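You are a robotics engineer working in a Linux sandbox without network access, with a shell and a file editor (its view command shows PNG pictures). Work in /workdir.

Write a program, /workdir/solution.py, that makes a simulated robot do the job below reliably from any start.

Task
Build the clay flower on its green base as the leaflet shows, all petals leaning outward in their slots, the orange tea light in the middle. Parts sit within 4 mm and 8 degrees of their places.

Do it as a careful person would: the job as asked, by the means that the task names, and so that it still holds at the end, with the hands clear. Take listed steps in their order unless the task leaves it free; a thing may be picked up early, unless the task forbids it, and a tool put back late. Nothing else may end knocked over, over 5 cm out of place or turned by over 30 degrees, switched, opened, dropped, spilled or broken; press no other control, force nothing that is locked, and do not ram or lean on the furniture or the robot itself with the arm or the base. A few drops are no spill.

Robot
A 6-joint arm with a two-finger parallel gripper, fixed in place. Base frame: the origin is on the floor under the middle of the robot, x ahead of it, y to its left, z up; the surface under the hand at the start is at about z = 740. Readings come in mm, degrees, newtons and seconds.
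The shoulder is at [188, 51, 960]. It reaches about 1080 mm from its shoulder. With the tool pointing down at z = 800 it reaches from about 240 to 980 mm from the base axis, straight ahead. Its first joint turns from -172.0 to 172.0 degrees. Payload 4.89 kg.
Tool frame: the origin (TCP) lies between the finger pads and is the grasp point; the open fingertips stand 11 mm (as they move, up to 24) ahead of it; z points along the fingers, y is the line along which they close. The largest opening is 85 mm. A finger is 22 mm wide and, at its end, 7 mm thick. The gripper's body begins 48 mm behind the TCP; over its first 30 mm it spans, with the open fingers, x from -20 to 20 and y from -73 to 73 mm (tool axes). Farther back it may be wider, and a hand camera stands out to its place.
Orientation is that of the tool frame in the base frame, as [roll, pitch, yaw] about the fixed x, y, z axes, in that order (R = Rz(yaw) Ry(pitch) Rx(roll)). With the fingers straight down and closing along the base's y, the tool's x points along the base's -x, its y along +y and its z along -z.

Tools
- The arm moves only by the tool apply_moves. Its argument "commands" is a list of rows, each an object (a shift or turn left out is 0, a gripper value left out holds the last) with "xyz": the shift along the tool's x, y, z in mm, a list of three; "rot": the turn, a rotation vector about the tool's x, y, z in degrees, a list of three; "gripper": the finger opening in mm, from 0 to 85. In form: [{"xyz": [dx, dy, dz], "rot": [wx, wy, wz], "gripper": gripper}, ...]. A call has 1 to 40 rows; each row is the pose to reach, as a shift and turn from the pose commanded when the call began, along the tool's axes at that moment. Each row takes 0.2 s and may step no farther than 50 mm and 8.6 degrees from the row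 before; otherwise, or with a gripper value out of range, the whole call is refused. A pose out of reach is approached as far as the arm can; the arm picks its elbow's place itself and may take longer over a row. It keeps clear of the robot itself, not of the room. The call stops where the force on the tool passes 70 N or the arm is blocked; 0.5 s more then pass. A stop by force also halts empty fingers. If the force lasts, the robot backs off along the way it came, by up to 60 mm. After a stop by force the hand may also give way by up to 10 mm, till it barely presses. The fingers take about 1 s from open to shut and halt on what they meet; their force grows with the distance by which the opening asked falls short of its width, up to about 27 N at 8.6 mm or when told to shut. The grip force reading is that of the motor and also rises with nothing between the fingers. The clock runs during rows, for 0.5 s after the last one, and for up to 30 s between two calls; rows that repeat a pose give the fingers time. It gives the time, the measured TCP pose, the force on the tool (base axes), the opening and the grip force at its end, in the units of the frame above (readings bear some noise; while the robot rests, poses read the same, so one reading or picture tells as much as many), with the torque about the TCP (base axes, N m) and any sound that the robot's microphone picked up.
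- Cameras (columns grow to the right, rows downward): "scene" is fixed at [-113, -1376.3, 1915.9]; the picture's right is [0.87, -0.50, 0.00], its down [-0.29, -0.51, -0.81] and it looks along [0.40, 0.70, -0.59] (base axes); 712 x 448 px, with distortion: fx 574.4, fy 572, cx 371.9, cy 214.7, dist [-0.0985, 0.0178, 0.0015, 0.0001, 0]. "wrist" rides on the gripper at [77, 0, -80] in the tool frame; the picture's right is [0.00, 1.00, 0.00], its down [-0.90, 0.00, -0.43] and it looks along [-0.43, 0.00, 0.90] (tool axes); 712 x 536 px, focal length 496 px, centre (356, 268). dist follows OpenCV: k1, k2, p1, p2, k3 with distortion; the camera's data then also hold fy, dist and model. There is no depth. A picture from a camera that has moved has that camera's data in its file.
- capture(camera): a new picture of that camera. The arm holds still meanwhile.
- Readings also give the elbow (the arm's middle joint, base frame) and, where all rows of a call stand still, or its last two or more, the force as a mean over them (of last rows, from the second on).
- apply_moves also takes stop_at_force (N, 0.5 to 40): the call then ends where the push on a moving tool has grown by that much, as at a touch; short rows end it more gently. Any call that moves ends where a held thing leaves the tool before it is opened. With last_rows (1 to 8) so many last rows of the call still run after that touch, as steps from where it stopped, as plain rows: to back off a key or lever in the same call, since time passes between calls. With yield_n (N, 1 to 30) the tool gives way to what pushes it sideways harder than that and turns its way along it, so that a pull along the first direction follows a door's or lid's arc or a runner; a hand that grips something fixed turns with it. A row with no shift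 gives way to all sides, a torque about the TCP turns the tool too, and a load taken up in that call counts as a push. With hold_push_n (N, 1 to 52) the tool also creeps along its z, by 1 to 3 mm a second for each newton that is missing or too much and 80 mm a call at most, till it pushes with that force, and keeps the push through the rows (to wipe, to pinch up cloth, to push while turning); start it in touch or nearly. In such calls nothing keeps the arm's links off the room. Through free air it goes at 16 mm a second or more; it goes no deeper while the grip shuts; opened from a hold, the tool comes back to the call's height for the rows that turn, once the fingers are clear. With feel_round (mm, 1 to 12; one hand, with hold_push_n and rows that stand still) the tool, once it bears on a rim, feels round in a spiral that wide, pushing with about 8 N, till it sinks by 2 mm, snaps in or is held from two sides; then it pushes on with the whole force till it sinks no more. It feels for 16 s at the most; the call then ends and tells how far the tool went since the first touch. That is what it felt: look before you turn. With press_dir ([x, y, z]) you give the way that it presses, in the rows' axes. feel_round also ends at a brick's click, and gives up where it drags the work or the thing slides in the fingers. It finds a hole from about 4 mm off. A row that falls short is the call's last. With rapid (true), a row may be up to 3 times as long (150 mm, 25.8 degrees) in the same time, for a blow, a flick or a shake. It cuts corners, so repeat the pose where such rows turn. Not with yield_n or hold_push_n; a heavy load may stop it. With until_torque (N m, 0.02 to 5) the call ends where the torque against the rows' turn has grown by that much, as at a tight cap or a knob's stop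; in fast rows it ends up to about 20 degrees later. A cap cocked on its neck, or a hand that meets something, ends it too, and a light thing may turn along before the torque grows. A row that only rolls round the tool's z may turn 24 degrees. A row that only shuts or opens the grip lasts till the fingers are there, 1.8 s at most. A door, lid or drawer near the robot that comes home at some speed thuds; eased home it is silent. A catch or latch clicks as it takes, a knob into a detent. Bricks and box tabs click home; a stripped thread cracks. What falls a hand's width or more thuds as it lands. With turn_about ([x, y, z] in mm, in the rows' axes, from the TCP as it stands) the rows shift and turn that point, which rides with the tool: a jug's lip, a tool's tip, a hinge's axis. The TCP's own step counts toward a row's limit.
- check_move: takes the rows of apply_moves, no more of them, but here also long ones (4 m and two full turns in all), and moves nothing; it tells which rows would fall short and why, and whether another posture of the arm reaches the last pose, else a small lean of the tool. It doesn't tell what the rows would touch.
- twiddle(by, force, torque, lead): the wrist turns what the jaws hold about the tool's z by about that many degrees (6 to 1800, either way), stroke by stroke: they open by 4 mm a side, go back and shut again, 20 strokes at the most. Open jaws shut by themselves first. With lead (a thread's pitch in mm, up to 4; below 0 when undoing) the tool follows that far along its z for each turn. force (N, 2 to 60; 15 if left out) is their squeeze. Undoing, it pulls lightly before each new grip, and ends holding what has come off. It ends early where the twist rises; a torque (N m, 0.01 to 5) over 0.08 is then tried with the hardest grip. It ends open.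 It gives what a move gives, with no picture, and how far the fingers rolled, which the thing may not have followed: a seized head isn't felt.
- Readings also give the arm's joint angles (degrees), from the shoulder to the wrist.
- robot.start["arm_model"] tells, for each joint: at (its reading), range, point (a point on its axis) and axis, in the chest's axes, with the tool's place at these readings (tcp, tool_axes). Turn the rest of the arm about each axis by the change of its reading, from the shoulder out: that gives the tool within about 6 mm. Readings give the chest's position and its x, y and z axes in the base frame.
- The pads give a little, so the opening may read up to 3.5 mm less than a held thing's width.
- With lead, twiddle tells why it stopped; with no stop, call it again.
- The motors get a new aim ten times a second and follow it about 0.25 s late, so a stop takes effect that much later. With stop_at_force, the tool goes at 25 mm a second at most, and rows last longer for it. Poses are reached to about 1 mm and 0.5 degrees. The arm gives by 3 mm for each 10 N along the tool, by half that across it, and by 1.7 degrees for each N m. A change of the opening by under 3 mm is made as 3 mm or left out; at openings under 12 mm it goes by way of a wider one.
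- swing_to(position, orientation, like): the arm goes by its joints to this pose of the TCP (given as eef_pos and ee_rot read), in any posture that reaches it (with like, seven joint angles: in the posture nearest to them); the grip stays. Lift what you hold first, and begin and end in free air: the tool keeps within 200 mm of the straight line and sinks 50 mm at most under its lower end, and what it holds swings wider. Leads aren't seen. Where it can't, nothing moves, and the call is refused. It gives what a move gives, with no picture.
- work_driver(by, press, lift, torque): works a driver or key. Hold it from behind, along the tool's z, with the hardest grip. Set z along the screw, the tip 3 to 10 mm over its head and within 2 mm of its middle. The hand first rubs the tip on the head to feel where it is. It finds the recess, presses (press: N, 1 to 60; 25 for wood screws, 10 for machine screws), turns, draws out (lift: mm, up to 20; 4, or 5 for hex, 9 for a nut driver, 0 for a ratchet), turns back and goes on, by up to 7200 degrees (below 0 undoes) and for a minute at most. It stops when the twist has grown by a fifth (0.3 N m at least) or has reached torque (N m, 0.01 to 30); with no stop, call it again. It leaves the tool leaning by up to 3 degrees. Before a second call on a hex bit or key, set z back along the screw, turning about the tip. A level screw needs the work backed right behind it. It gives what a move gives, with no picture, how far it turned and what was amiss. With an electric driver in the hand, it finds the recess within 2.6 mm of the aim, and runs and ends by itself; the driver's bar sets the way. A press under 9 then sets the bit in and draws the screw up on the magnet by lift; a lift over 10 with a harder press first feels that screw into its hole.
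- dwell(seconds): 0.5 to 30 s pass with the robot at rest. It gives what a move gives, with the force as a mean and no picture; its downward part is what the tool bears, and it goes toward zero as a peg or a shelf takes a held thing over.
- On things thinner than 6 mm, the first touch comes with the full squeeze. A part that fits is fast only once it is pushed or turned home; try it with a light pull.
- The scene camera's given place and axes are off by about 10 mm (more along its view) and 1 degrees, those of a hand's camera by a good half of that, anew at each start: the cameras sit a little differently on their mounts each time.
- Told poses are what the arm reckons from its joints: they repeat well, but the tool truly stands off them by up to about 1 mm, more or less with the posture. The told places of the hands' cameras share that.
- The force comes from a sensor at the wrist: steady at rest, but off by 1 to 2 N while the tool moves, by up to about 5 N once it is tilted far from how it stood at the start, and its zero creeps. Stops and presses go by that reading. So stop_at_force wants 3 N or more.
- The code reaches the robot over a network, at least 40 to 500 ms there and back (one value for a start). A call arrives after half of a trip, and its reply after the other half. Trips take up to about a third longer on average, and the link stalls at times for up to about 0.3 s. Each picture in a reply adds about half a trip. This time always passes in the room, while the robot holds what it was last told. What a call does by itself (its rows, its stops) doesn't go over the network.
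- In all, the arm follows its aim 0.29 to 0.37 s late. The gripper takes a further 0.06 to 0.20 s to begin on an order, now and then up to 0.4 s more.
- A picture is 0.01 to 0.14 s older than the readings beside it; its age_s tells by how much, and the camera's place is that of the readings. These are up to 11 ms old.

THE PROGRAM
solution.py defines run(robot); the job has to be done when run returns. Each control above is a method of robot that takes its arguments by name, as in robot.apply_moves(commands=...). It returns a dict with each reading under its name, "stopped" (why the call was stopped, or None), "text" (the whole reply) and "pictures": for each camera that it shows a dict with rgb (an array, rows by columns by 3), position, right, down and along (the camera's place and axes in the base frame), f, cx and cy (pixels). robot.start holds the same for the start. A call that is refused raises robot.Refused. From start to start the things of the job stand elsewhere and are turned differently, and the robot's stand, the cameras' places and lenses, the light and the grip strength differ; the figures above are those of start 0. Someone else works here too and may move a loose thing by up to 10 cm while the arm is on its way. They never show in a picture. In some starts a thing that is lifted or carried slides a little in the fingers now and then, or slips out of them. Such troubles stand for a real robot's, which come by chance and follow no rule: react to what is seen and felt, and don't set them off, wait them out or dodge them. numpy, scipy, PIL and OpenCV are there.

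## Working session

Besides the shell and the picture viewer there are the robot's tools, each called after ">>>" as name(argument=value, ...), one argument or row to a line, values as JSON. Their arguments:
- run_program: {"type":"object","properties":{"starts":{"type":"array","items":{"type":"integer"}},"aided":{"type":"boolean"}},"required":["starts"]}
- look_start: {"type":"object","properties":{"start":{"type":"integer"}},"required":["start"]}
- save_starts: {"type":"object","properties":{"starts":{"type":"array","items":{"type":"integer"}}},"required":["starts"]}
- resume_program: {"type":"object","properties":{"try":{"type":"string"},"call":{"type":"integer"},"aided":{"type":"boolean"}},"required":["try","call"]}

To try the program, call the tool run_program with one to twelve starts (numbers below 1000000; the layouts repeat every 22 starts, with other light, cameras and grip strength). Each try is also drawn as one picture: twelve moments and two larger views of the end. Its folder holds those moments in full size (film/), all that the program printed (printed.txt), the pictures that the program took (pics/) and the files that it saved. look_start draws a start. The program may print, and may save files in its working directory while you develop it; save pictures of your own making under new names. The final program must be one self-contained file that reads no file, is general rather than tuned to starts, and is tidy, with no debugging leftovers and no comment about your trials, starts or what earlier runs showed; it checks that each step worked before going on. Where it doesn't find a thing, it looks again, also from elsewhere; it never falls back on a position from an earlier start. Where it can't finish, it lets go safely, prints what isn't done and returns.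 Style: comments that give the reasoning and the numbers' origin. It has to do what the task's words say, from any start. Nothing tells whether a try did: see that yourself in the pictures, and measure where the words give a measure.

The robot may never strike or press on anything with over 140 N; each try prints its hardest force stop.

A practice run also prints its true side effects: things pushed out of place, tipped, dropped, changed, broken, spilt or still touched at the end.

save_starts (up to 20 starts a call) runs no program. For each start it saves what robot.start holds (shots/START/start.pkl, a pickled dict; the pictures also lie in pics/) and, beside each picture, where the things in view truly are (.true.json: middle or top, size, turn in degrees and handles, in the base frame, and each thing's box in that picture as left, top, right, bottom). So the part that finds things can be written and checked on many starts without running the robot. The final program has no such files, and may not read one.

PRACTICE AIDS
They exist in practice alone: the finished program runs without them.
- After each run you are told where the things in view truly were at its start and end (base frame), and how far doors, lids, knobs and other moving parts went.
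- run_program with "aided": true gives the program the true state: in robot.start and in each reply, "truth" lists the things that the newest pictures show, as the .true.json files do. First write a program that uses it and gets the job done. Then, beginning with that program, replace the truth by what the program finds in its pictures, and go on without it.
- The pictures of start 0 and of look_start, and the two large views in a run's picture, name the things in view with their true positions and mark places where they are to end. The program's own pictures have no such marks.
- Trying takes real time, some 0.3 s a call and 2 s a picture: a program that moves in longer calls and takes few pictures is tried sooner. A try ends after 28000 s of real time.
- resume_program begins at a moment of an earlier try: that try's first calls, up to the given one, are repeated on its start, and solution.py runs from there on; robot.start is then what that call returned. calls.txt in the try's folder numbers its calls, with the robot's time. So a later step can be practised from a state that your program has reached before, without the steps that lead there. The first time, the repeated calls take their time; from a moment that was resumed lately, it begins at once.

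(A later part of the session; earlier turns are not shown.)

View /workdir/tmp/a.png

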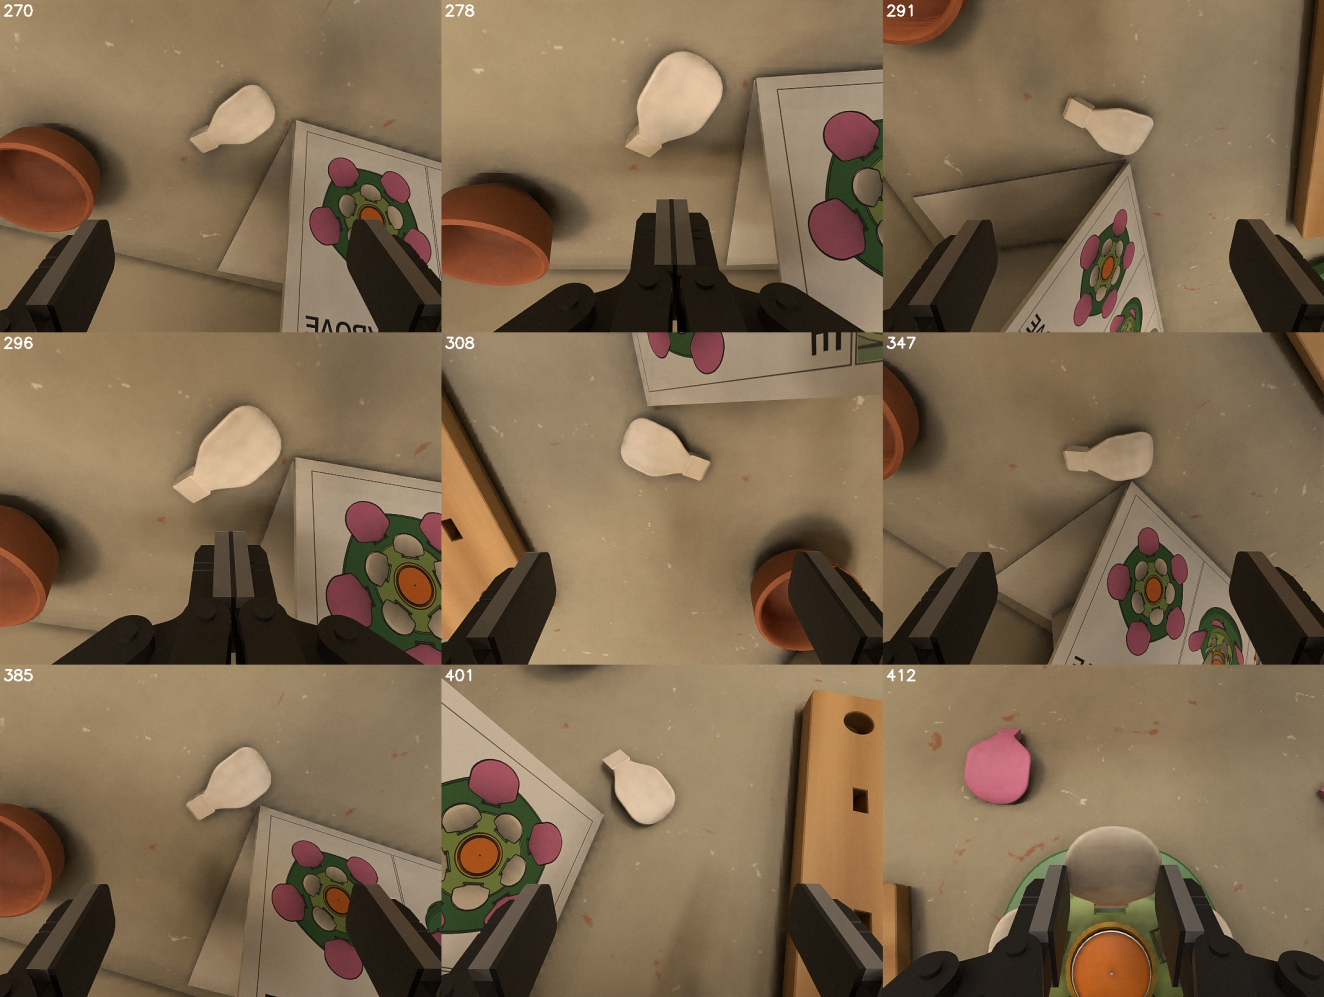

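```bash
cd /workdir; ls; wc -l src/*.py; cat src/a_head.py src/b_arm.py
```

```text
dbg.txt
dev
pics
runs
shots
solution.py
src
src_018
src_019
src_026
src_v1
start0
tmp
   97 src/a_head.py
   74 src/b_arm.py
  173 src/c_shapes.py
  425 src/d_sight.py
  298 src/e_world.py
  139 src/f_space.py
  187 src/g_plan.py
  120 src/h_hand.py
  160 src/i_scout.py
  248 src/j_job.py
 1921 total
"""Builds the clay flower in the leaflet's order: ring, candle seat, tea light, small petals,
large petals.

Things are found by fitting their outlines to the wrist camera's pictures. Lengths are in mm,
angles in degrees, and a pose is a 4 x 4 matrix in the robot's base frame.
"""
import collections
import contextlib
import copy
import functools
import itertools

import cv2
import numpy as np
from scipy.ndimage import map_coordinates
from scipy.spatial import ConvexHull
from scipy.spatial.transform import Rotation

TABLE = 740.0  # height of the table top, from the robot's description
UP = np.array([0.0, 0.0, 1.0])


# ---------------------------------------------------------------- poses

def pose(rotation=None, position=(0, 0, 0)):
    result = np.eye(4)
    if rotation is not None:
        result[:3, :3] = rotation
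    result[:3, 3] = position
    return result


def shift(x=0.0, y=0.0, z=0.0):
    return pose(None, (x, y, z))


def turn(axis, degrees):
    """A turn about "x", "y" or "z"."""
    c, s = np.cos(np.radians(degrees)), np.sin(np.radians(degrees))
    i, j = {"x": (1, 2), "y": (2, 0), "z": (0, 1)}[axis]
    result = np.eye(4)
    result[i, i], result[i, j], result[j, i], result[j, j] = c, -s, s, c
    return result


def invert(frame):
    return pose(frame[:3, :3].T, -frame[:3, :3].T @ frame[:3, 3])


def place(frame, points):
    return np.asarray(points) @ frame[:3, :3].T + frame[:3, 3]


def grounded(points):
    """The places on the table under some points."""
    return points * (1, 1, 0) + TABLE * UP


def to_step(frame):
    """A pose as six numbers: its shift and its rotation vector."""
    return np.r_[frame[:3, 3], np.degrees(cv2.Rodrigues(frame[:3, :3])[0].ravel())]


def from_step(step):
    return pose(cv2.Rodrigues(np.radians(step[3:]))[0], step[:3])


def apart(a, b):
    """The distance and the angle between two poses."""
    step = to_step(invert(a) @ b)
    return np.linalg.norm(step[:3]), np.linalg.norm(step[3:])


def between(a, b, share):
    return a @ from_step(to_step(invert(a) @ b) * share)


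def unit(vector):
    return vector / np.linalg.norm(vector, axis=-1, keepdims=True)


def bearing(vector):
    return np.degrees(np.arctan2(vector[1], vector[0]))


def heading(degrees):
    return turn("z", degrees)[:3, 0]


def wrap(angle, period=360.0):
    return (angle + period / 2) % period - period / 2


def angle_between(a, b):
    return np.degrees(np.arccos(np.clip(unit(a) @ unit(b), -1, 1)))


# ---------------------------------------------------------------- the arm

# Link sizes and joint ranges as in robot.start["arm_model"]; its third joint is fixed, and is
# left out here.
SHOULDER = np.array([60.0, 0.0, 960.0])
UPPER_ARM, FOREARM, WRIST_ASIDE, WRIST_AHEAD, HAND = 425.0, 392.2, 134.0, 100.0, 242.0
# The elbow keeps off both ends of its range, since stretched it is slow to follow and folded it
# brings the wrist against the robot's own body. The fifth joint keeps off its singular ends.
# The first two keep the upper arm off the robot's mast, as found with check_move.
JOINT_LOW = np.array([-92.0, -14.0, 8.0, -60.0, 20.0, -174.3])
JOINT_HIGH = np.array([115.0, 105.0, 152.0, 265.0, 160.0, 174.3])
DOWN = turn("y", 180)  # fingers down, the camera on the side of -x
CAMERA = shift(77, 0, -80) @ turn("y", -25.5) @ turn("z", 90)  # in the tool frame
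WIDE = 85  # the largest opening


def arm_frames(q):
    """The frames of the elbow, the first wrist joint, the wrist's middle and the tool."""
    elbow = shift(*SHOULDER) @ turn("z", q[0]) @ turn("y", q[1]) @ shift(z=UPPER_ARM)
    first = elbow @ turn("y", q[2]) @ shift(z=FOREARM) @ turn("y", -q[3])
    middle = first @ shift(WRIST_AHEAD, WRIST_ASIDE) @ turn("x", 90 - q[4])
    return elbow, first, middle, middle @ shift(z=-HAND) @ turn("z", -q[5]) @ DOWN


def joints_for(tool, slack=0.0):
    """The joint angles for a tool pose in the posture that the arm starts in, or None."""
    wrist = tool[:3, 3] - HAND * tool[:3, 2] - SHOULDER
    radius = np.hypot(wrist[0], wrist[1])
    if radius < 2 * WRIST_ASIDE:
        return None
    swing = bearing(wrist) - np.degrees(np.arcsin(WRIST_ASIDE / radius))
    rest = turn("z", -swing) @ tool @ DOWN
    pitch = np.arctan2(rest[0, 2], rest[2, 2])
    ahead = np.sqrt(radius ** 2 - WRIST_ASIDE ** 2) - WRIST_AHEAD * np.cos(pitch)
    above = wrist[2] + WRIST_AHEAD * np.sin(pitch)
    cosine = (ahead ** 2 + above ** 2 - UPPER_ARM ** 2 - FOREARM ** 2) / (2 * UPPER_ARM * FOREARM)
    if abs(cosine) > 1:
        return None
    bend = np.arccos(cosine)
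    lean = np.arctan2(ahead, above) - np.arctan2(FOREARM * np.sin(bend),
                                                 UPPER_ARM + FOREARM * cosine)
    q = np.r_[swing, np.degrees([lean, bend, lean + bend - pitch,
                                 np.arccos(np.clip(-rest[1, 2], -1, 1)),
                                 -np.arctan2(rest[1, 0], rest[1, 1])])]
    margins = np.r_[q - JOINT_LOW, JOINT_HIGH - q, q[1] - (q[0] - 110) / 3]
    return q if margins.min() >= -slack else None


def tool_pose(position, azimuth, tilt=0.0):
    """Fingers down, then swung by tilt toward the azimuth, with the camera behind them."""
    return shift(*position) @ turn("z", azimuth) @ turn("y", -tilt) @ DOWN


def view_pose(target, distance, azimuth, slant):
    """The tool pose from which the camera sees a target, slanted from upright toward azimuth.

    The target is put 7 degrees off the picture's middle, away from the fingers.
    """
    camera = tool_pose(target, azimuth, slant) @ turn("z", 90) @ shift(z=-distance)
    return camera @ turn("x", -7) @ invert(CAMERA)


def outward(position):
    """The azimuth from the arm's first joint to a place."""
    return bearing(np.asarray(position)[:2] - SHOULDER[:2])


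def line(a, b, step=45.0, swivel=8.0):
    """Rows from pose a to pose b; a row may step 50 mm and 8.6 degrees at most."""
    distance, angle = apart(a, b)
    count = max(1, int(np.ceil(max(distance / step, angle / swivel))))
    return [between(a, b, k / count) for k in range(1, count + 1)]
```

```bash
cd /workdir; cat src/h_hand.py src/j_job.py
```

```text
# ---------------------------------------------------------------- moving the hand

def rows_along(start, path):
    """Rows that follow a finely drawn path, each as long as a row may be."""
    rows = [start]
    for here, ahead in zip(path, path[1:] + [None]):
        if ahead is None or len(line(rows[-1], ahead)) > 1:
            rows += line(rows[-1], here)
    return rows[1:]


class Bumped(Stuck):
    """The hand hasn't got to where it was sent."""


class Dropped(Stuck):
    """The part has slipped out of the fingers."""


class Hand:
    """The robot's controls in terms of poses."""

    def __init__(self, robot):
        self.robot, self.reply, self.eye = robot, robot.start, Eye()
        self.load = None  # the part in the fingers, with its pose in the tool frame
        self.asked = WIDE  # the opening that was last asked for

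    @property
    def tool(self):
        rotation = Rotation.from_euler("xyz", self.reply["ee_rot"], degrees=True)
        return pose(rotation.as_matrix(), self.reply["eef_pos"])

    @property
    def opening(self):
        return self.reply["gripper_width"]

    @property
    def joints(self):
        return np.delete(self.reply["joint angles"], 2)

    @property
    def force(self):
        return np.array(self.reply["force"])

    @property
    def empty(self):
        """Whether the fingers have got to where they were told, with nothing in their way."""
        return self.opening < self.asked + 2

    @property
    def carried(self):
        """The part in the fingers as it stands in the room, in a list of one or none."""
        return [Thing(self.load.shape, self.tool @ self.load.frame)] if self.load else []

    @property
    def bulk(self):
        """The opening and the points on the load with which the hand goes about."""
        if self.load:
            return self.opening, place(self.load.frame, self.load.shape.skin[::3])
        return WIDE, None

    def follow(self, poses, opening=None, **options):
        """Runs through poses and rests; tells whether nothing stopped the hand.

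        The arm settles up to 2 mm off its aim. Rows are reckoned from where it has settled, so
        each call makes good what the last one missed.
        """
        poses, grip = [self.tool] + poses + poses[-1:], {}
        if opening is not None:
            self.asked = grip["gripper"] = float(np.clip(opening, 0, WIDE))
        for first in range(0, len(poses) - 1, 40):
            steps = [to_step(invert(poses[first]) @ row) for row in poses[first + 1:first + 41]]
            rows = [{"xyz": step[:3].tolist(), "rot": step[3:].tolist(), **grip} for step in steps]
            self.reply = self.robot.apply_moves(commands=rows, **options)
            stopped = self.reply["stopped"] or ""
            if self.load and (self.empty or "left the tool" in stopped):
                self.load = None
                raise Dropped("a part has slipped out of the fingers")
            if stopped:
                return False
        return True

    def move(self, goal, step=10.0):
        return self.follow(line(self.tool, goal, step))

    def rise(self, height):
        return self.move(shift(z=height) @ self.tool)

    def feel(self, goal, force, step=3.0):
        """Goes slowly toward a pose; tells whether it touched something on the way.

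        A stop takes effect 1.5 rows late, which adds 5 N for each mm of step.
        """
        return not self.follow(line(self.tool, goal, step), stop_at_force=force)

    def grip(self, opening):
        """Sets the fingers; the added rows cover the time that they take to begin."""
        self.follow([self.tool] * 3, opening)

    def let_go(self, opening):
        """Opens the fingers; gives the part as it stood in them."""
        part, self.load = self.carried[0], None
        self.grip(opening)
        return part

    def travel(self, space, goal, opening=WIDE):
        """Goes to a pose over all that is in the way; an empty hand takes its opening meanwhile."""
        up, across, down = space.route(self.tool, self.joints, goal, self.bulk)
        # Each leg is a call of its own, so that the arm cuts no corner.
        for leg, grip in (up, None), (across, None if self.load else opening), (down, None):
            if max(apart(self.tool, leg[-1])) > 0.5 or grip not in (None, self.asked):
                unhindered = self.follow(rows_along(self.tool, leg), grip)
                if not unhindered or apart(self.tool, leg[-1])[0] > 20:
                    raise Bumped("the arm is held up on its way")

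    def look(self):
        picture = self.robot.capture(camera="wrist")["pictures"]["wrist"]
        return View(picture, self.tool, self.opening, self.eye)


# ---------------------------------------------------------------- the job

HOME = 4  # mm over its seat within which a part is in; the shallowest socket is 6.5 mm deep
# A part slides in over its chamfers from about 1.3 mm off. Where it doesn't, it is tried round
# about, first along the seat's y, since that is what the camera tells least well.
ROUND_ABOUT = [[(0, 0), (0, 2), (0, -2)], [(0, 0), (1.7, 0), (-1.7, 0)], [(0, 0), (0, 4), (0, -4)]]


class Builder:
    def __init__(self, robot):
        self.hand, self.world = Hand(robot), World()
        self.scout = Scout(self.hand, self.world)
        self.tried, self.drags = [], 0  # what has been done so far to bring in the next part
        self.last_seen = None  # where a part was last
        self.last_grip = None

    def build(self):
        """Each go brings in a part, moves one, or learns where one is; few parts take three."""
        self.scout.survey()
        self.last_seen = self.world.base.middle
        goes, setbacks = collections.Counter(), collections.Counter()
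        while self.world.lacking():
            shape, stage = self.world.lacking()[0], len(self.world.flower)
            goes[stage] += 1
            if goes[stage] == 1:
                self.tried, self.drags = [], 0
            elif goes[stage] > 20:
                raise Stuck(f"a {shape.name} won't go into its place")
            try:
                if self.hand.load:  # the last go has failed
                    self.put_back()
                    self.scout.inspect()
                self.handle(self.choose(shape, side=(-60, 0, 60)[goes[stage] % 3]))
            except Dropped:
                NOTE("dropped", self.hand.tool[:3, 3])
                self.recover(shape)
            except Bumped:
                NOTE("bumped", self.hand.tool[:3, 3])
                self.hand.rise(HOVER)
            except Stuck as trouble:
                NOTE("ALERT stuck", trouble)
                setbacks[stage] += 1
                if setbacks[stage] == 3:
                    raise

    def give_up(self, trouble):
        """Tells what is missing, and leaves the hand empty and clear of the table."""
        print(f"Not done: {trouble}.")
        for shape in self.world.lacking():
            print(f"Not built in: {shape.count - len(self.world.built(shape))} x {shape.name}")
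        with contextlib.suppress(Stuck, self.hand.robot.Refused):
            if self.hand.load:
                self.put_back()
        with contextlib.suppress(Stuck, self.hand.robot.Refused):
            if self.hand.load:  # with no way back, it goes onto whatever is under it
                self.hand.feel(shift(z=TABLE - self.hand.tool[2, 3]) @ self.hand.tool, 4)
                self.hand.let_go(self.last_grip.opening)
            self.hand.rise(max(0, TABLE + 200 - self.hand.tool[2, 3]))

    def recover(self, shape):
        """Looks for a part that has slipped out; over the flower it may have fallen into place."""
        world = self.world
        self.last_seen = grounded(self.hand.tool[:3, 3])
        self.hand.rise(HOVER)
        if np.linalg.norm(self.last_seen - world.base.middle) < 160:
            views = self.scout.inspect()
            for seat in world.seats(shape):
                if world.evidence(shape, seated(shape, seat), views) > 0.72:
                    world.build_in(shape, seat)
                    return
        self.scout.search(shape, self.last_seen, 0)

    def handle(self, part):
        """Takes a part into the flower, or else to where it is easier to take."""
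        planner = Planner(self.world, part, self.tried)
        cost, grip, seat = planner.building(part.frame)
        # After three grips in vain, the way that the part lies is likely at fault.
        move = planner.moving() if cost > HARD or len(self.tried) % 4 == 3 else None
        if move:
            grip, release = move
        elif cost > HARD + self.drags:
            self.drags += 1
            return self.drag(part, planner.dragging(self.drags))
        self.tried.append(grip)
        if not self.take(part, grip):
            return
        if move:
            self.set_down(release, tolerance=12)
        elif self.build_in(seat):
            self.scout.inspect()

    def ease(self, part):
        """A cost for taking a part next; easy ones go first, which makes room for the rest."""
        planner = Planner(self.world, part)
        cost = planner.building(part.frame)[0]
        if cost > HARD:
            cost = HARD + min((grip.cost for grip in planner.grips(part.frame, part.shape.pinches)),
                              default=np.inf)
        # The flower grows to 105 mm in radius, and would hem in what lies on or beside it.
        distance = np.linalg.norm((part.middle - self.world.base.middle)[:2])
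        return cost - 2 * HARD * (distance < 175) - 2 * HARD * (distance < 100)

    def choose(self, shape, side):
        """A loose part whose pose has just been measured from close by."""
        world, scout = self.world, self.scout
        for searches in range(4):
            for _ in range(2 * shape.count):
                if world.sure(shape):
                    part = min(world.sure(shape), key=self.ease)
                    self.last_seen = part.middle
                    part = scout.measure(part, side)
                    if part and part.score > SURE:
                        return part
            side += 75
            if not scout.search(shape, self.last_seen, side):
                # In shade or half hidden, a part matches poorly, but better than a chance patch.
                doubtful = sorted(world.loose(shape), key=lambda part: -part.score)[:5]
                best = max(filter(None, (scout.measure(part, side) for part in doubtful)),
                           key=lambda part: part.score, default=None)
                if best in world.things and best.score > 0.55 - 0.05 * searches:
                    return best
        raise Stuck(f"a {shape.name} can't be found")

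    def approach(self, part, tool, opening):
        """Brings the hand over a pose; tells whether the part still lies there."""
        self.scout.go(shift(z=HOVER) @ tool, opening)
        views = [self.hand.look()]
        frame = refine(part.shape, part.frame, views, SHIFTED, EDGES[1:])
        NOTE("before", to_step(invert(part.frame) @ frame)[:3], "%.2f" % match(part.shape, frame, views, False))
        return match(part.shape, frame, views, False) > 0.4  # 0.2 by chance

    def drag(self, part, plan):
        """Draws a part out of a corner under the shut fingertips."""
        if plan is None:
            raise Stuck(f"there is no way to grip a {part.shape.name}")
        hand, (start, end) = self.hand, plan
        if not self.approach(part, start, 0):
            return
        if not hand.feel(shift(z=5) @ start, 4) and hand.feel(shift(z=-6) @ start, 3, step=1):
            way = end[:3, 3] - start[:3, 3]
            NOTE("ALERT drag", way, hand.tool[:3, 3] - start[:3, 3], lean(start))
            hand.follow(line(hand.tool, shift(*way) @ hand.tool, 3), hold_push_n=4,
                        press_dir=(-hand.tool[2, :3]).tolist())
            NOTE("ALERT dragged", hand.tool[:3, 3] - start[:3, 3], hand.force)
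            part.frame = shift(*way) @ part.frame
        hand.rise(HOVER)

    def take(self, part, grip):
        """Picks a part up; tells whether it is in the hand."""
        hand, shape = self.hand, part.shape
        if not self.approach(part, grip.tool, grip.opening):
            return False
        if hand.feel(grip.tool, 5):
            if hand.tool[2, 3] > grip.tool[2, 3] + 3:
                hand.rise(HOVER)
                return False
            hand.rise(GAP)
        hand.grip(grip.width - 12)  # from 8.6 mm short of the width, the squeeze is full
        if hand.empty or abs(hand.opening - grip.width) > 6:
            hand.grip(grip.opening)
            hand.rise(HOVER)
            return False
        held = invert(hand.tool) @ part.frame  # but the fingers have centred it between them
        held[1, 3] -= place(held, [grip.pinch.one, grip.pinch.other])[:, 1].mean()
        hand.load, self.last_grip = Thing(shape, held), grip
        self.world.things.remove(part)
        hand.rise(HOVER)
        return True

    def set_down(self, release, tolerance):
        """Lets the part go at a pose, unless it meets something too high over it."""
        hand = self.hand
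        self.scout.go(shift(z=HOVER) @ release)
        hand.feel(shift(z=-0.5) @ release, 4)
        if hand.tool[2, 3] < release[2, 3] + tolerance:
            self.world.things.append(hand.let_go(self.last_grip.opening))
            hand.move(hand.tool @ shift(z=-30))

    def put_back(self):
        self.set_down(self.last_grip.tool, tolerance=np.inf)

    def build_in(self, seat):
        """Carries the part over its seat, aims by a last picture, and tells whether it went in."""
        hand, world, shape = self.hand, self.world, self.hand.load.shape
        seat = invert(world.base.frame) @ seat
        for attempt, offsets in enumerate(ROUND_ABOUT):
            if attempt > 0:
                self.scout.inspect()
            # Aiming halfway between a slot of the ring and its right place turns the ring back.
            aim = between(np.eye(4), world.play, 0.5 * (shape is SMALL)) @ seat
            self.scout.go(shift(z=HOVER) @ world.base.frame @ aim @ invert(hand.load.frame))
            view = hand.look()
            score, held = fit_in_hand(shape, hand.load.frame, view)
            NOTE("held", shape, held, hand.load.frame, hand, view, score)
            if score < 0.4:
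                break
            hand.load.frame = held
            whole, views = world.joined(world.flower), [view.without(hand.carried)]
            base = refine(whole, world.base.frame, views, SHIFTED, EDGES[1:])
            score = match(whole, base, views, False)
            NOTE("there", "%.2f" % score, to_step(invert(world.base.frame) @ base)[[0, 1, 5]], "blind" * int(blind(shape, held)))
            if score < 0.4 and attempt == 0:
                continue  # the flower seems to have been moved
            # The arm errs by up to 1 mm, and so does the camera with it.
            target = (base if score > 0.6 and not blind(shape, held) else world.base.frame) @ aim
            goal = target @ invert(held)
            if Space(world, 1).room(goal, hand.opening + RELEASE) < -4:
                break  # it has slid so far that the hand would meet the flower
            if self.insert(goal, target, offsets):
                hand.let_go(max(self.last_grip.width, hand.opening) + RELEASE)
                world.build_in(shape, world.base.frame @ seat)
                hand.rise(HOVER + 10)
                return True
        return False

    def insert(self, goal, target, offsets):
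        """Lowers the part by feel; tells whether it went all the way down."""
        hand, free = self.hand, self.hand.force
        if hand.feel(shift(z=20) @ goal, 5):
            hand.rise(HOVER)
            return False
        for x, y in offsets:
            aim = shift(*target[:3, :3] @ (x, y, 0)) @ goal
            hand.move(shift(z=hand.tool[2, 3] - aim[2, 3]) @ aim)
            for _ in range(3):
                hand.feel(shift(z=-6) @ aim, 7, step=1.2)
                height, sideways = hand.tool[2, 3] - goal[2, 3], (hand.force - free) * (1, 1, 0)
                NOTE("insert", (x, y), place(invert(target), place(hand.tool, hand.load.frame[:3, 3])), target[:3, :3].T @ (hand.force - free))
                if height < 1 or np.linalg.norm(sideways) < 1.5:
                    break
                # It rubs on one side. The arm gives by 0.15 mm/N, and the fingers as much again.
                aim = shift(*0.3 * sideways) @ aim
                hand.move(shift(z=height) @ aim)
            if height < HOME:
                return True
            hand.move(shift(z=18) @ aim)
        hand.rise(HOVER)
        return False


def run(robot):
    builder = Builder(robot)
    try:
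        builder.build()
    except (Stuck, robot.Refused) as trouble:
        builder.give_up(trouble)
```

```bash
cd /workdir; cat src/f_space.py src/g_plan.py
```

```text
# ---------------------------------------------------------------- free space

HOVER = 50  # mm over a part or its seat, from where the last picture is taken
# The housings of the wrist reach 70 mm from their joints. Downward, 16 mm are added, since a
# press of the arm on the table isn't felt at the tool.
BALL = disc((72, 0), (66, -38), (46, -70), (20, -86))[::3]


class Stuck(Exception):
    """The job can't go on."""


@functools.cache
def hand_skin(opening):
    """Points on the fingers and, 6 mm larger than life, on the rest of the hand."""
    bulk = [disc((44, -72), (51, -100), (51, -190)),  # body and flange
            block((-26, 26), (-79, 79), (-106, -58)),  # linkage
            block((-60, -30), (-24, 24), (-125, -75)),  # plug
            block((30, 102), (-21, 21), (-128, -70))]  # camera
    return np.vstack([skin(finger_pieces(opening), 3), skin(bulk, 6)])


def arm_skin(q):
    """Points on the undersides of balls that hold the wrist's joints and the forearm."""
    elbow, first, middle, _ = arm_frames(q)
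    centres = np.vstack([place(first, block((0, 70, 140), (WRIST_ASIDE,), (0,))),
                         place(first, block((0,), (0, 70), (0,))), middle[:3, 3],
                         np.linspace(first[:3, 3], elbow[:3, 3], 6)[1:4]])
    return (centres[:, None] + BALL).reshape(-1, 3)


class Space:
    """A map of heights over the table, in cells of 1 mm.

    The hand only comes to things from straight above, so a pose whose points all lie over the
    map can be reached and left without touching anything.
    """
    REACH = 1400  # the map runs this far each way from the robot

    def __init__(self, world, margin, without=None):
        self.fence = world.fence
        self.heights = np.full((2 * self.REACH, 2 * self.REACH), TABLE, np.float32)
        cv2.circle(self.heights, (self.REACH, self.REACH), 250, TABLE + 70, -1)  # the robot's stand
        for thing in world.things:
            if thing is not without:
                self.cover(place(thing.frame, thing.shape.skin),
                           margin + (8 if thing.shape is LEAFLET else 0))
        for points in world.clutter:
            self.cover(points, margin + 5)

    @classmethod
    def airy(cls, world):
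        """The map for fast moves, with room for the flower to have been moved by 100 mm."""
        space = cls(world, 10)
        for base in world.every(BASE):
            top = max(place(thing.frame, thing.shape.corners)[:, 2].max()
                      for thing in [base] + world.flower)
            rim = np.zeros_like(space.heights)
            cv2.circle(rim, space.cells(base.middle[None])[0, ::-1].tolist(), 200, top - 20, -1)
            np.maximum(space.heights, rim, out=space.heights)
        return space

    def cells(self, points, border=0):
        return np.clip((points[:, :2] + self.REACH + 0.5).astype(int), border,
                       2 * self.REACH - 1 - border)

    def cover(self, points, margin):
        cells = self.cells(points, margin)
        low, high = cells.min(0) - margin, cells.max(0) + margin + 1
        patch = np.zeros(high - low, np.float32)
        np.maximum.at(patch, tuple((cells - low).T), points[:, 2])
        kernel = cv2.getStructuringElement(cv2.MORPH_ELLIPSE, (2 * margin + 1,) * 2)
        window = self.heights[low[0]:high[0], low[1]:high[1]]
        np.maximum(window, cv2.dilate(patch, kernel), out=window)

    def clearance(self, points):
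        return (points[:, 2] - self.heights[tuple(self.cells(points).T)]).min()

    def joints(self, tool):
        """The joint angles for a pose that is within reach and within the fence, or None."""
        wrist = place(tool, (0, 0, -HAND))
        return joints_for(tool) if np.all(self.fence @ np.r_[wrist[:2], 1] < 0) else None

    def reaches(self, tool):
        """Whether the arm can hover over a pose and come straight down to it."""
        return all(self.joints(shift(z=height) @ tool) is not None for height in (0, HOVER))

    def room(self, tool, opening, load=None):
        """How far the arm, the hand and its load (points in the tool frame) could sink."""
        q = self.joints(tool)
        if q is None:
            return -np.inf
        points = hand_skin(round(opening))
        points = points if load is None else np.vstack([points, load])
        return min(self.clearance(place(tool, points)), self.clearance(arm_skin(q)))

    def lifted(self, tool, level):
        """A pose raised to a level at least, and drawn in or out as far as the arm needs."""
        raised = shift(z=max(0, level - tool[2, 3])) @ tool
        way = heading(outward(tool[:3, 3]))
        for pull in sorted(range(-250, 150, 5), key=abs):
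            if self.joints(shift(*way * pull) @ raised) is not None:
                return shift(*way * pull) @ raised
        return raised

    def route(self, start, joints, goal, bulk):
        """The lowest way up, across and down that passes 40 mm over everything.

        Across, the joints turn evenly, so the hand never winds through the end of their ranges.
        """
        if joints_for(goal, slack=2) is None:
            raise Stuck("a place is out of the arm's reach")
        turned = joints_for(goal, slack=2) - joints
        sweep = [arm_frames(joints + turned * share)[3]
                 for share in np.linspace(0, 1, int(abs(turned).max() / 1.5) + 2)[1:-1]]
        for level in TABLE + np.arange(40, 520, 20):
            across = [self.lifted(tool, level) for tool in [start] + sweep + [goal]]
            if all(self.room(tool, *bulk) > 40 for tool in across[::-1]):
                up, down = ([self.lifted(end, z) for z in np.arange(end[2, 3], level, 15)[1:]]
                            for end in (start, goal))
                return up + across[:1], across[1:], down[::-1] + [goal]
        raise Stuck("there is no free way for the hand")

    def viewpoints(self, target, distance, side, bulk):
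        """Two poses with free sight of a target, from some 40 degrees apart if it can be."""
        options = []
        for swing, slant in itertools.product(range(-150, 151, 30), range(-30, 61, 15)):
            tool = view_pose(target, distance, outward(target) + swing, slant)
            sight = place(tool, CAMERA[:3, 3]) - target
            if self.room(tool, *bulk) > 25:
                ray = target + np.linspace(0.2, 1, 40)[:, None] * sight
                hidden = self.clearance(ray) < 0
                options.append(((wrap(swing - side) / 100) ** 2 + (slant / 45) ** 2 + 9 * hidden,
                                sight, tool))
        pair = min(itertools.combinations(options, 2), default=options, key=lambda pair: (
            pair[0][0] + pair[1][0] + (max(0, 40 - angle_between(pair[0][1], pair[1][1])) / 10) ** 2))
        return [tool for _, _, tool in pair]


# ---------------------------------------------------------------- planning grips

# tool is the pose in which the fingers shut, and held the part's pose in the tool frame then.
Grip = collections.namedtuple("Grip", "cost pinch tool held width opening")
LEAST_BITE = 2.5  # mm by which the fingertips must pass the pinched points
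GAP = 1.5  # mm kept under the fingertips; the arm is true to about 1 mm
RELEASE = 5  # mm by which the fingers open in the flower, where the next petal stands close
EASY, HARD = 2.2, 4.5  # costs of plans: on a bare table it is 1.5; over HARD the grip is scant
BLIND = 0.9  # the added cost of putting a petal in without seeing its tab


def lean(tool):
    return angle_between(tool[:3, 2], -UP)


def strain(tool):
    """A cost for a pose: the hand is best upright, with the camera on top and facing away."""
    facing = angle_between(-tool[:2, 0], heading(outward(tool[:3, 3]))[:2])
    return (lean(tool) / 65) ** 2 + (facing / 300) ** 2 + 0.4 * max(0, -tool[2, 0])


def blind(shape, held):
    """Whether a petal is held with its blade bent toward the camera, which hides its tab."""
    return shape in (SMALL, LARGE) and held[0, 1] > 0


def breadth(points):
    """Twice the distance from the hand's middle of the farthest point that faces a pad."""
    return 2 * abs(points[(abs(points[:, 0]) < 12) & (points[:, 2] < 0), 1]).max(initial=0)


def grips(shape, frame, space, pinches):
    """All the ways to take a part as it lies that keep the hand clear of everything else."""
    points = place(frame, shape.skin[::2])
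    for pinch, side, tilt in itertools.product(pinches, (1, -1), range(-60, 61, 5)):
        ends = place(frame, [pinch.one, pinch.other])
        width, across = np.linalg.norm(ends[1] - ends[0]), side * unit(ends[1] - ends[0])
        if abs(across[2]) > 0.8:
            continue
        down = unit(across * across[2] - UP)
        tool = pose(np.c_[np.cross(across, down), across, down], ends.mean(0)) @ turn("y", tilt)
        # The pads' lowest corners go under the pinched points, as deep as there is room.
        upward = unit(tool[2, :3] * (1, 0, 1))
        corner = np.array([-11 * np.clip(2.5 * upward[0], -1, 1), 0, fingertip(width)])
        tool = tool @ shift(*-(corner + pinch.bite * upward))
        shut_room = space.room(tool, width)
        if shut_room < 1 - pinch.bite:
            continue
        for spare in 20, 10:
            opening = min(width + spare, WIDE)
            lack = max(0, GAP - min(shut_room, space.room(tool, opening))) / (upward @ tool[2, :3])
            bite, toll = pinch.bite - lack, pinch.toll + (lack / 5) ** 2
            if bite < LEAST_BITE:  # at need, the fingertips brush the table as they shut
                bite, lack, toll = bite + GAP, lack - GAP - 0.5, toll + 1.5
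            if bite < 1:
                continue
            raised = tool @ shift(*upward * lack)
            # The open fingers must pass the part on their way down, and shut on the right spot.
            local = place(invert(raised @ shift(z=fingertip(width))), points)
            passed = np.vstack([local - tool[2, :3] * height for height in range(0, 60, 6)])
            if (breadth(local) < width + 5 and breadth(passed) < opening - 5
                    and space.reaches(raised)):
                cost = toll + strain(raised) + 4 / bite ** 2 + 4 / spare
                yield Grip(cost, pinch, raised, invert(raised) @ frame, width, opening)
                break


def ways_down(shape, grip):
    """Attitudes in which a part could be let go on the table, as (cost, attitude, height).

    Where the hand can't lean far enough to lay it down at rest, it is left to tip the last bit.
    """
    tool = shape.rest @ invert(grip.held)
    axis = unit(np.cross(tool[:3, 2], -UP) + 1e-9)
    for short in np.arange(0, min(lean(tool), 85) + 1, 5):
        attitude = from_step(np.r_[0, 0, 0, axis * short]) @ shape.rest
        released = shape.on_table(attitude) @ invert(grip.held)
        lowest = min(place(released, hand_skin(round(opening)))[:, 2].min()
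                     for opening in (grip.width, grip.opening))
        height = max(0, TABLE + GAP - lowest)
        if height < 8 and lean(released) < 63:  # any higher and it would be dropped
            yield (short / 35) ** 2 + height / 5, attitude, height


class Planner:
    """Plans how to handle one part among all the other things."""

    def __init__(self, world, part, tried=()):
        self.world, self.part, self.shape = world, part, part.shape
        self.tried = tried  # grips that haven't brought the part into the flower so far
        self.tight, self.roomy = (Space(world, margin, without=part) for margin in (2, 5))

    def grips(self, frame, pinches):
        """The grips that can be had, dearer close by another thing, or if tried before."""
        for grip in grips(self.shape, frame, self.tight, pinches):
            cramped = self.roomy.room(grip.tool, grip.opening) < 0
            again = sum(old.pinch is grip.pinch and apart(old.held, grip.held)[1] < 12
                        for old in self.tried)
            yield grip._replace(cost=grip.cost + 0.5 * cramped + 0.5 * again)

    def building(self, frame):
        """The best way from a pose straight into the flower, as (cost, grip, seat)."""
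        best, seats = (np.inf, None, None), self.world.seats(self.shape)
        pinches = [pinch for pinch in self.shape.pinches if pinch.toll == 0]
        for grip in sorted(self.grips(frame, pinches), key=lambda grip: grip.cost):
            for seat in seats:
                tool = seat @ invert(grip.held)
                cost = grip.cost + strain(tool) + BLIND * blind(self.shape, grip.held)
                if cost < best[0] and self.tight.reaches(tool) and min(
                        self.tight.room(tool, grip.width + more) for more in (0, RELEASE)) > 0.5:
                    # A petal may roll by 5 degrees as it is gripped, which takes 6 mm of room.
                    cost += np.clip(4 - self.roomy.room(tool, grip.width + RELEASE), 0, 10) / 8
                    best = min(best, (cost, grip, seat), key=lambda plan: plan[0])
        return best

    def free_spots(self):
        """Places of bare table well within reach, those near the part and the base first."""
        spots = block(range(-900, 900, 25), range(-900, 900, 25), (TABLE,))
        radius = np.linalg.norm((spots - SHOULDER)[:, :2], axis=1)
        known = np.c_[spots[:, :2], np.ones(len(spots))] @ self.world.tabletop.T < -20
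        spots = spots[known.all(1) & (radius > 380) & (radius < 800)]
        around = disc(*((reach, 0) for reach in range(0, 57, 8)))
        spots = [spot for spot in spots if self.roomy.clearance(spot + around) >= 0]
        ends = self.part.middle, self.world.base.middle
        return sorted(spots, key=lambda spot: np.linalg.norm(spot - ends, axis=1).sum())

    def release(self, grip, attitude, height, spots):
        """A tool pose that lets the part go where it is easy to take for building, or None."""
        best = EASY + BLIND, None
        for count, spot in enumerate(spots[:48:4]):
            turns = [turn("z", angle) for angle in range(0, 360, 30)]
            tools = [self.shape.on_table(yaw @ attitude, spot, height) @ invert(grip.held)
                     for yaw in turns]
            for tool, yaw in sorted(zip(tools, turns), key=lambda pair: strain(pair[0])):
                if self.roomy.reaches(tool) and min(
                        self.roomy.room(tool @ shift(z=-back), grip.opening) for back in (0, 30)) > 0:
                    cost = self.building(self.shape.on_table(yaw @ self.shape.rest, spot))[0]
                    if cost < EASY:
                        return tool
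                    best = min(best, (cost, tool), key=lambda plan: plan[0])
            if count > 0 and best[1] is not None:
                break
        return best[1]

    def moving(self):
        """A grip and a pose to let go in that leave the part lying better, or None.

        A pinch that has been used on this part before, and so didn't help, costs more.
        """
        used = collections.Counter(id(grip.pinch) for grip in self.tried)
        options = [(grip.cost + used[id(grip.pinch)] / 2 + more, grip, attitude, height)
                   for grip in self.grips(self.part.frame, self.shape.pinches)
                   for more, attitude, height in ways_down(self.shape, grip)]
        spots = self.free_spots()
        for _, grip, attitude, height in sorted(options, key=lambda option: option[0])[:10]:
            tool = self.release(grip, attitude, height, spots)
            if tool is not None:
                return grip, tool
        return None

    def dragging(self, attempt):
        """Two poses between which shut fingertips drag the part to where it can be gripped.

        Dragged sideways, a petal just rocks. Each attempt takes the next best way.
        """
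        points = place(self.part.frame, self.shape.skin)
        centre = points.mean(0)
        over = points[np.linalg.norm((points - centre)[:, :2], axis=1) < 5]
        top = np.r_[centre[:2], over[:, 2].max()]
        ways = []
        for way in disc((30, 0), (60, 0))[::3]:
            if min(self.tight.clearance(points + way * share) for share in (0.4, 0.7, 1)) > -2:
                costs = [grip.cost for grip in self.grips(shift(*way) @ self.part.frame,
                                                          self.shape.pinches)]
                toll = np.linalg.norm(way) / 100 + 3 * abs(unit(way) @ self.part.frame[:3, 0])
                ways += [(min(costs) + toll, way)] if costs else []
        # A leaning hand touches with the lower edge of its fingertips.
        tools = [tool_pose(top, azimuth, tilt) @ shift(-11 * (tilt > 0), 0, -fingertip(0))
                 for azimuth in range(0, 360, 15) for tilt in range(0, 60, 10)]
        for _, way in sorted(ways, key=lambda pair: pair[0])[attempt - 1:]:
            for tool in sorted(tools, key=strain):
                if self.tight.reaches(tool) and min(
                        self.tight.room(shift(*way * share) @ tool, 0) for share in (0, 0.5, 1)) > 3:
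                    return tool, shift(*way) @ tool
        return None
```

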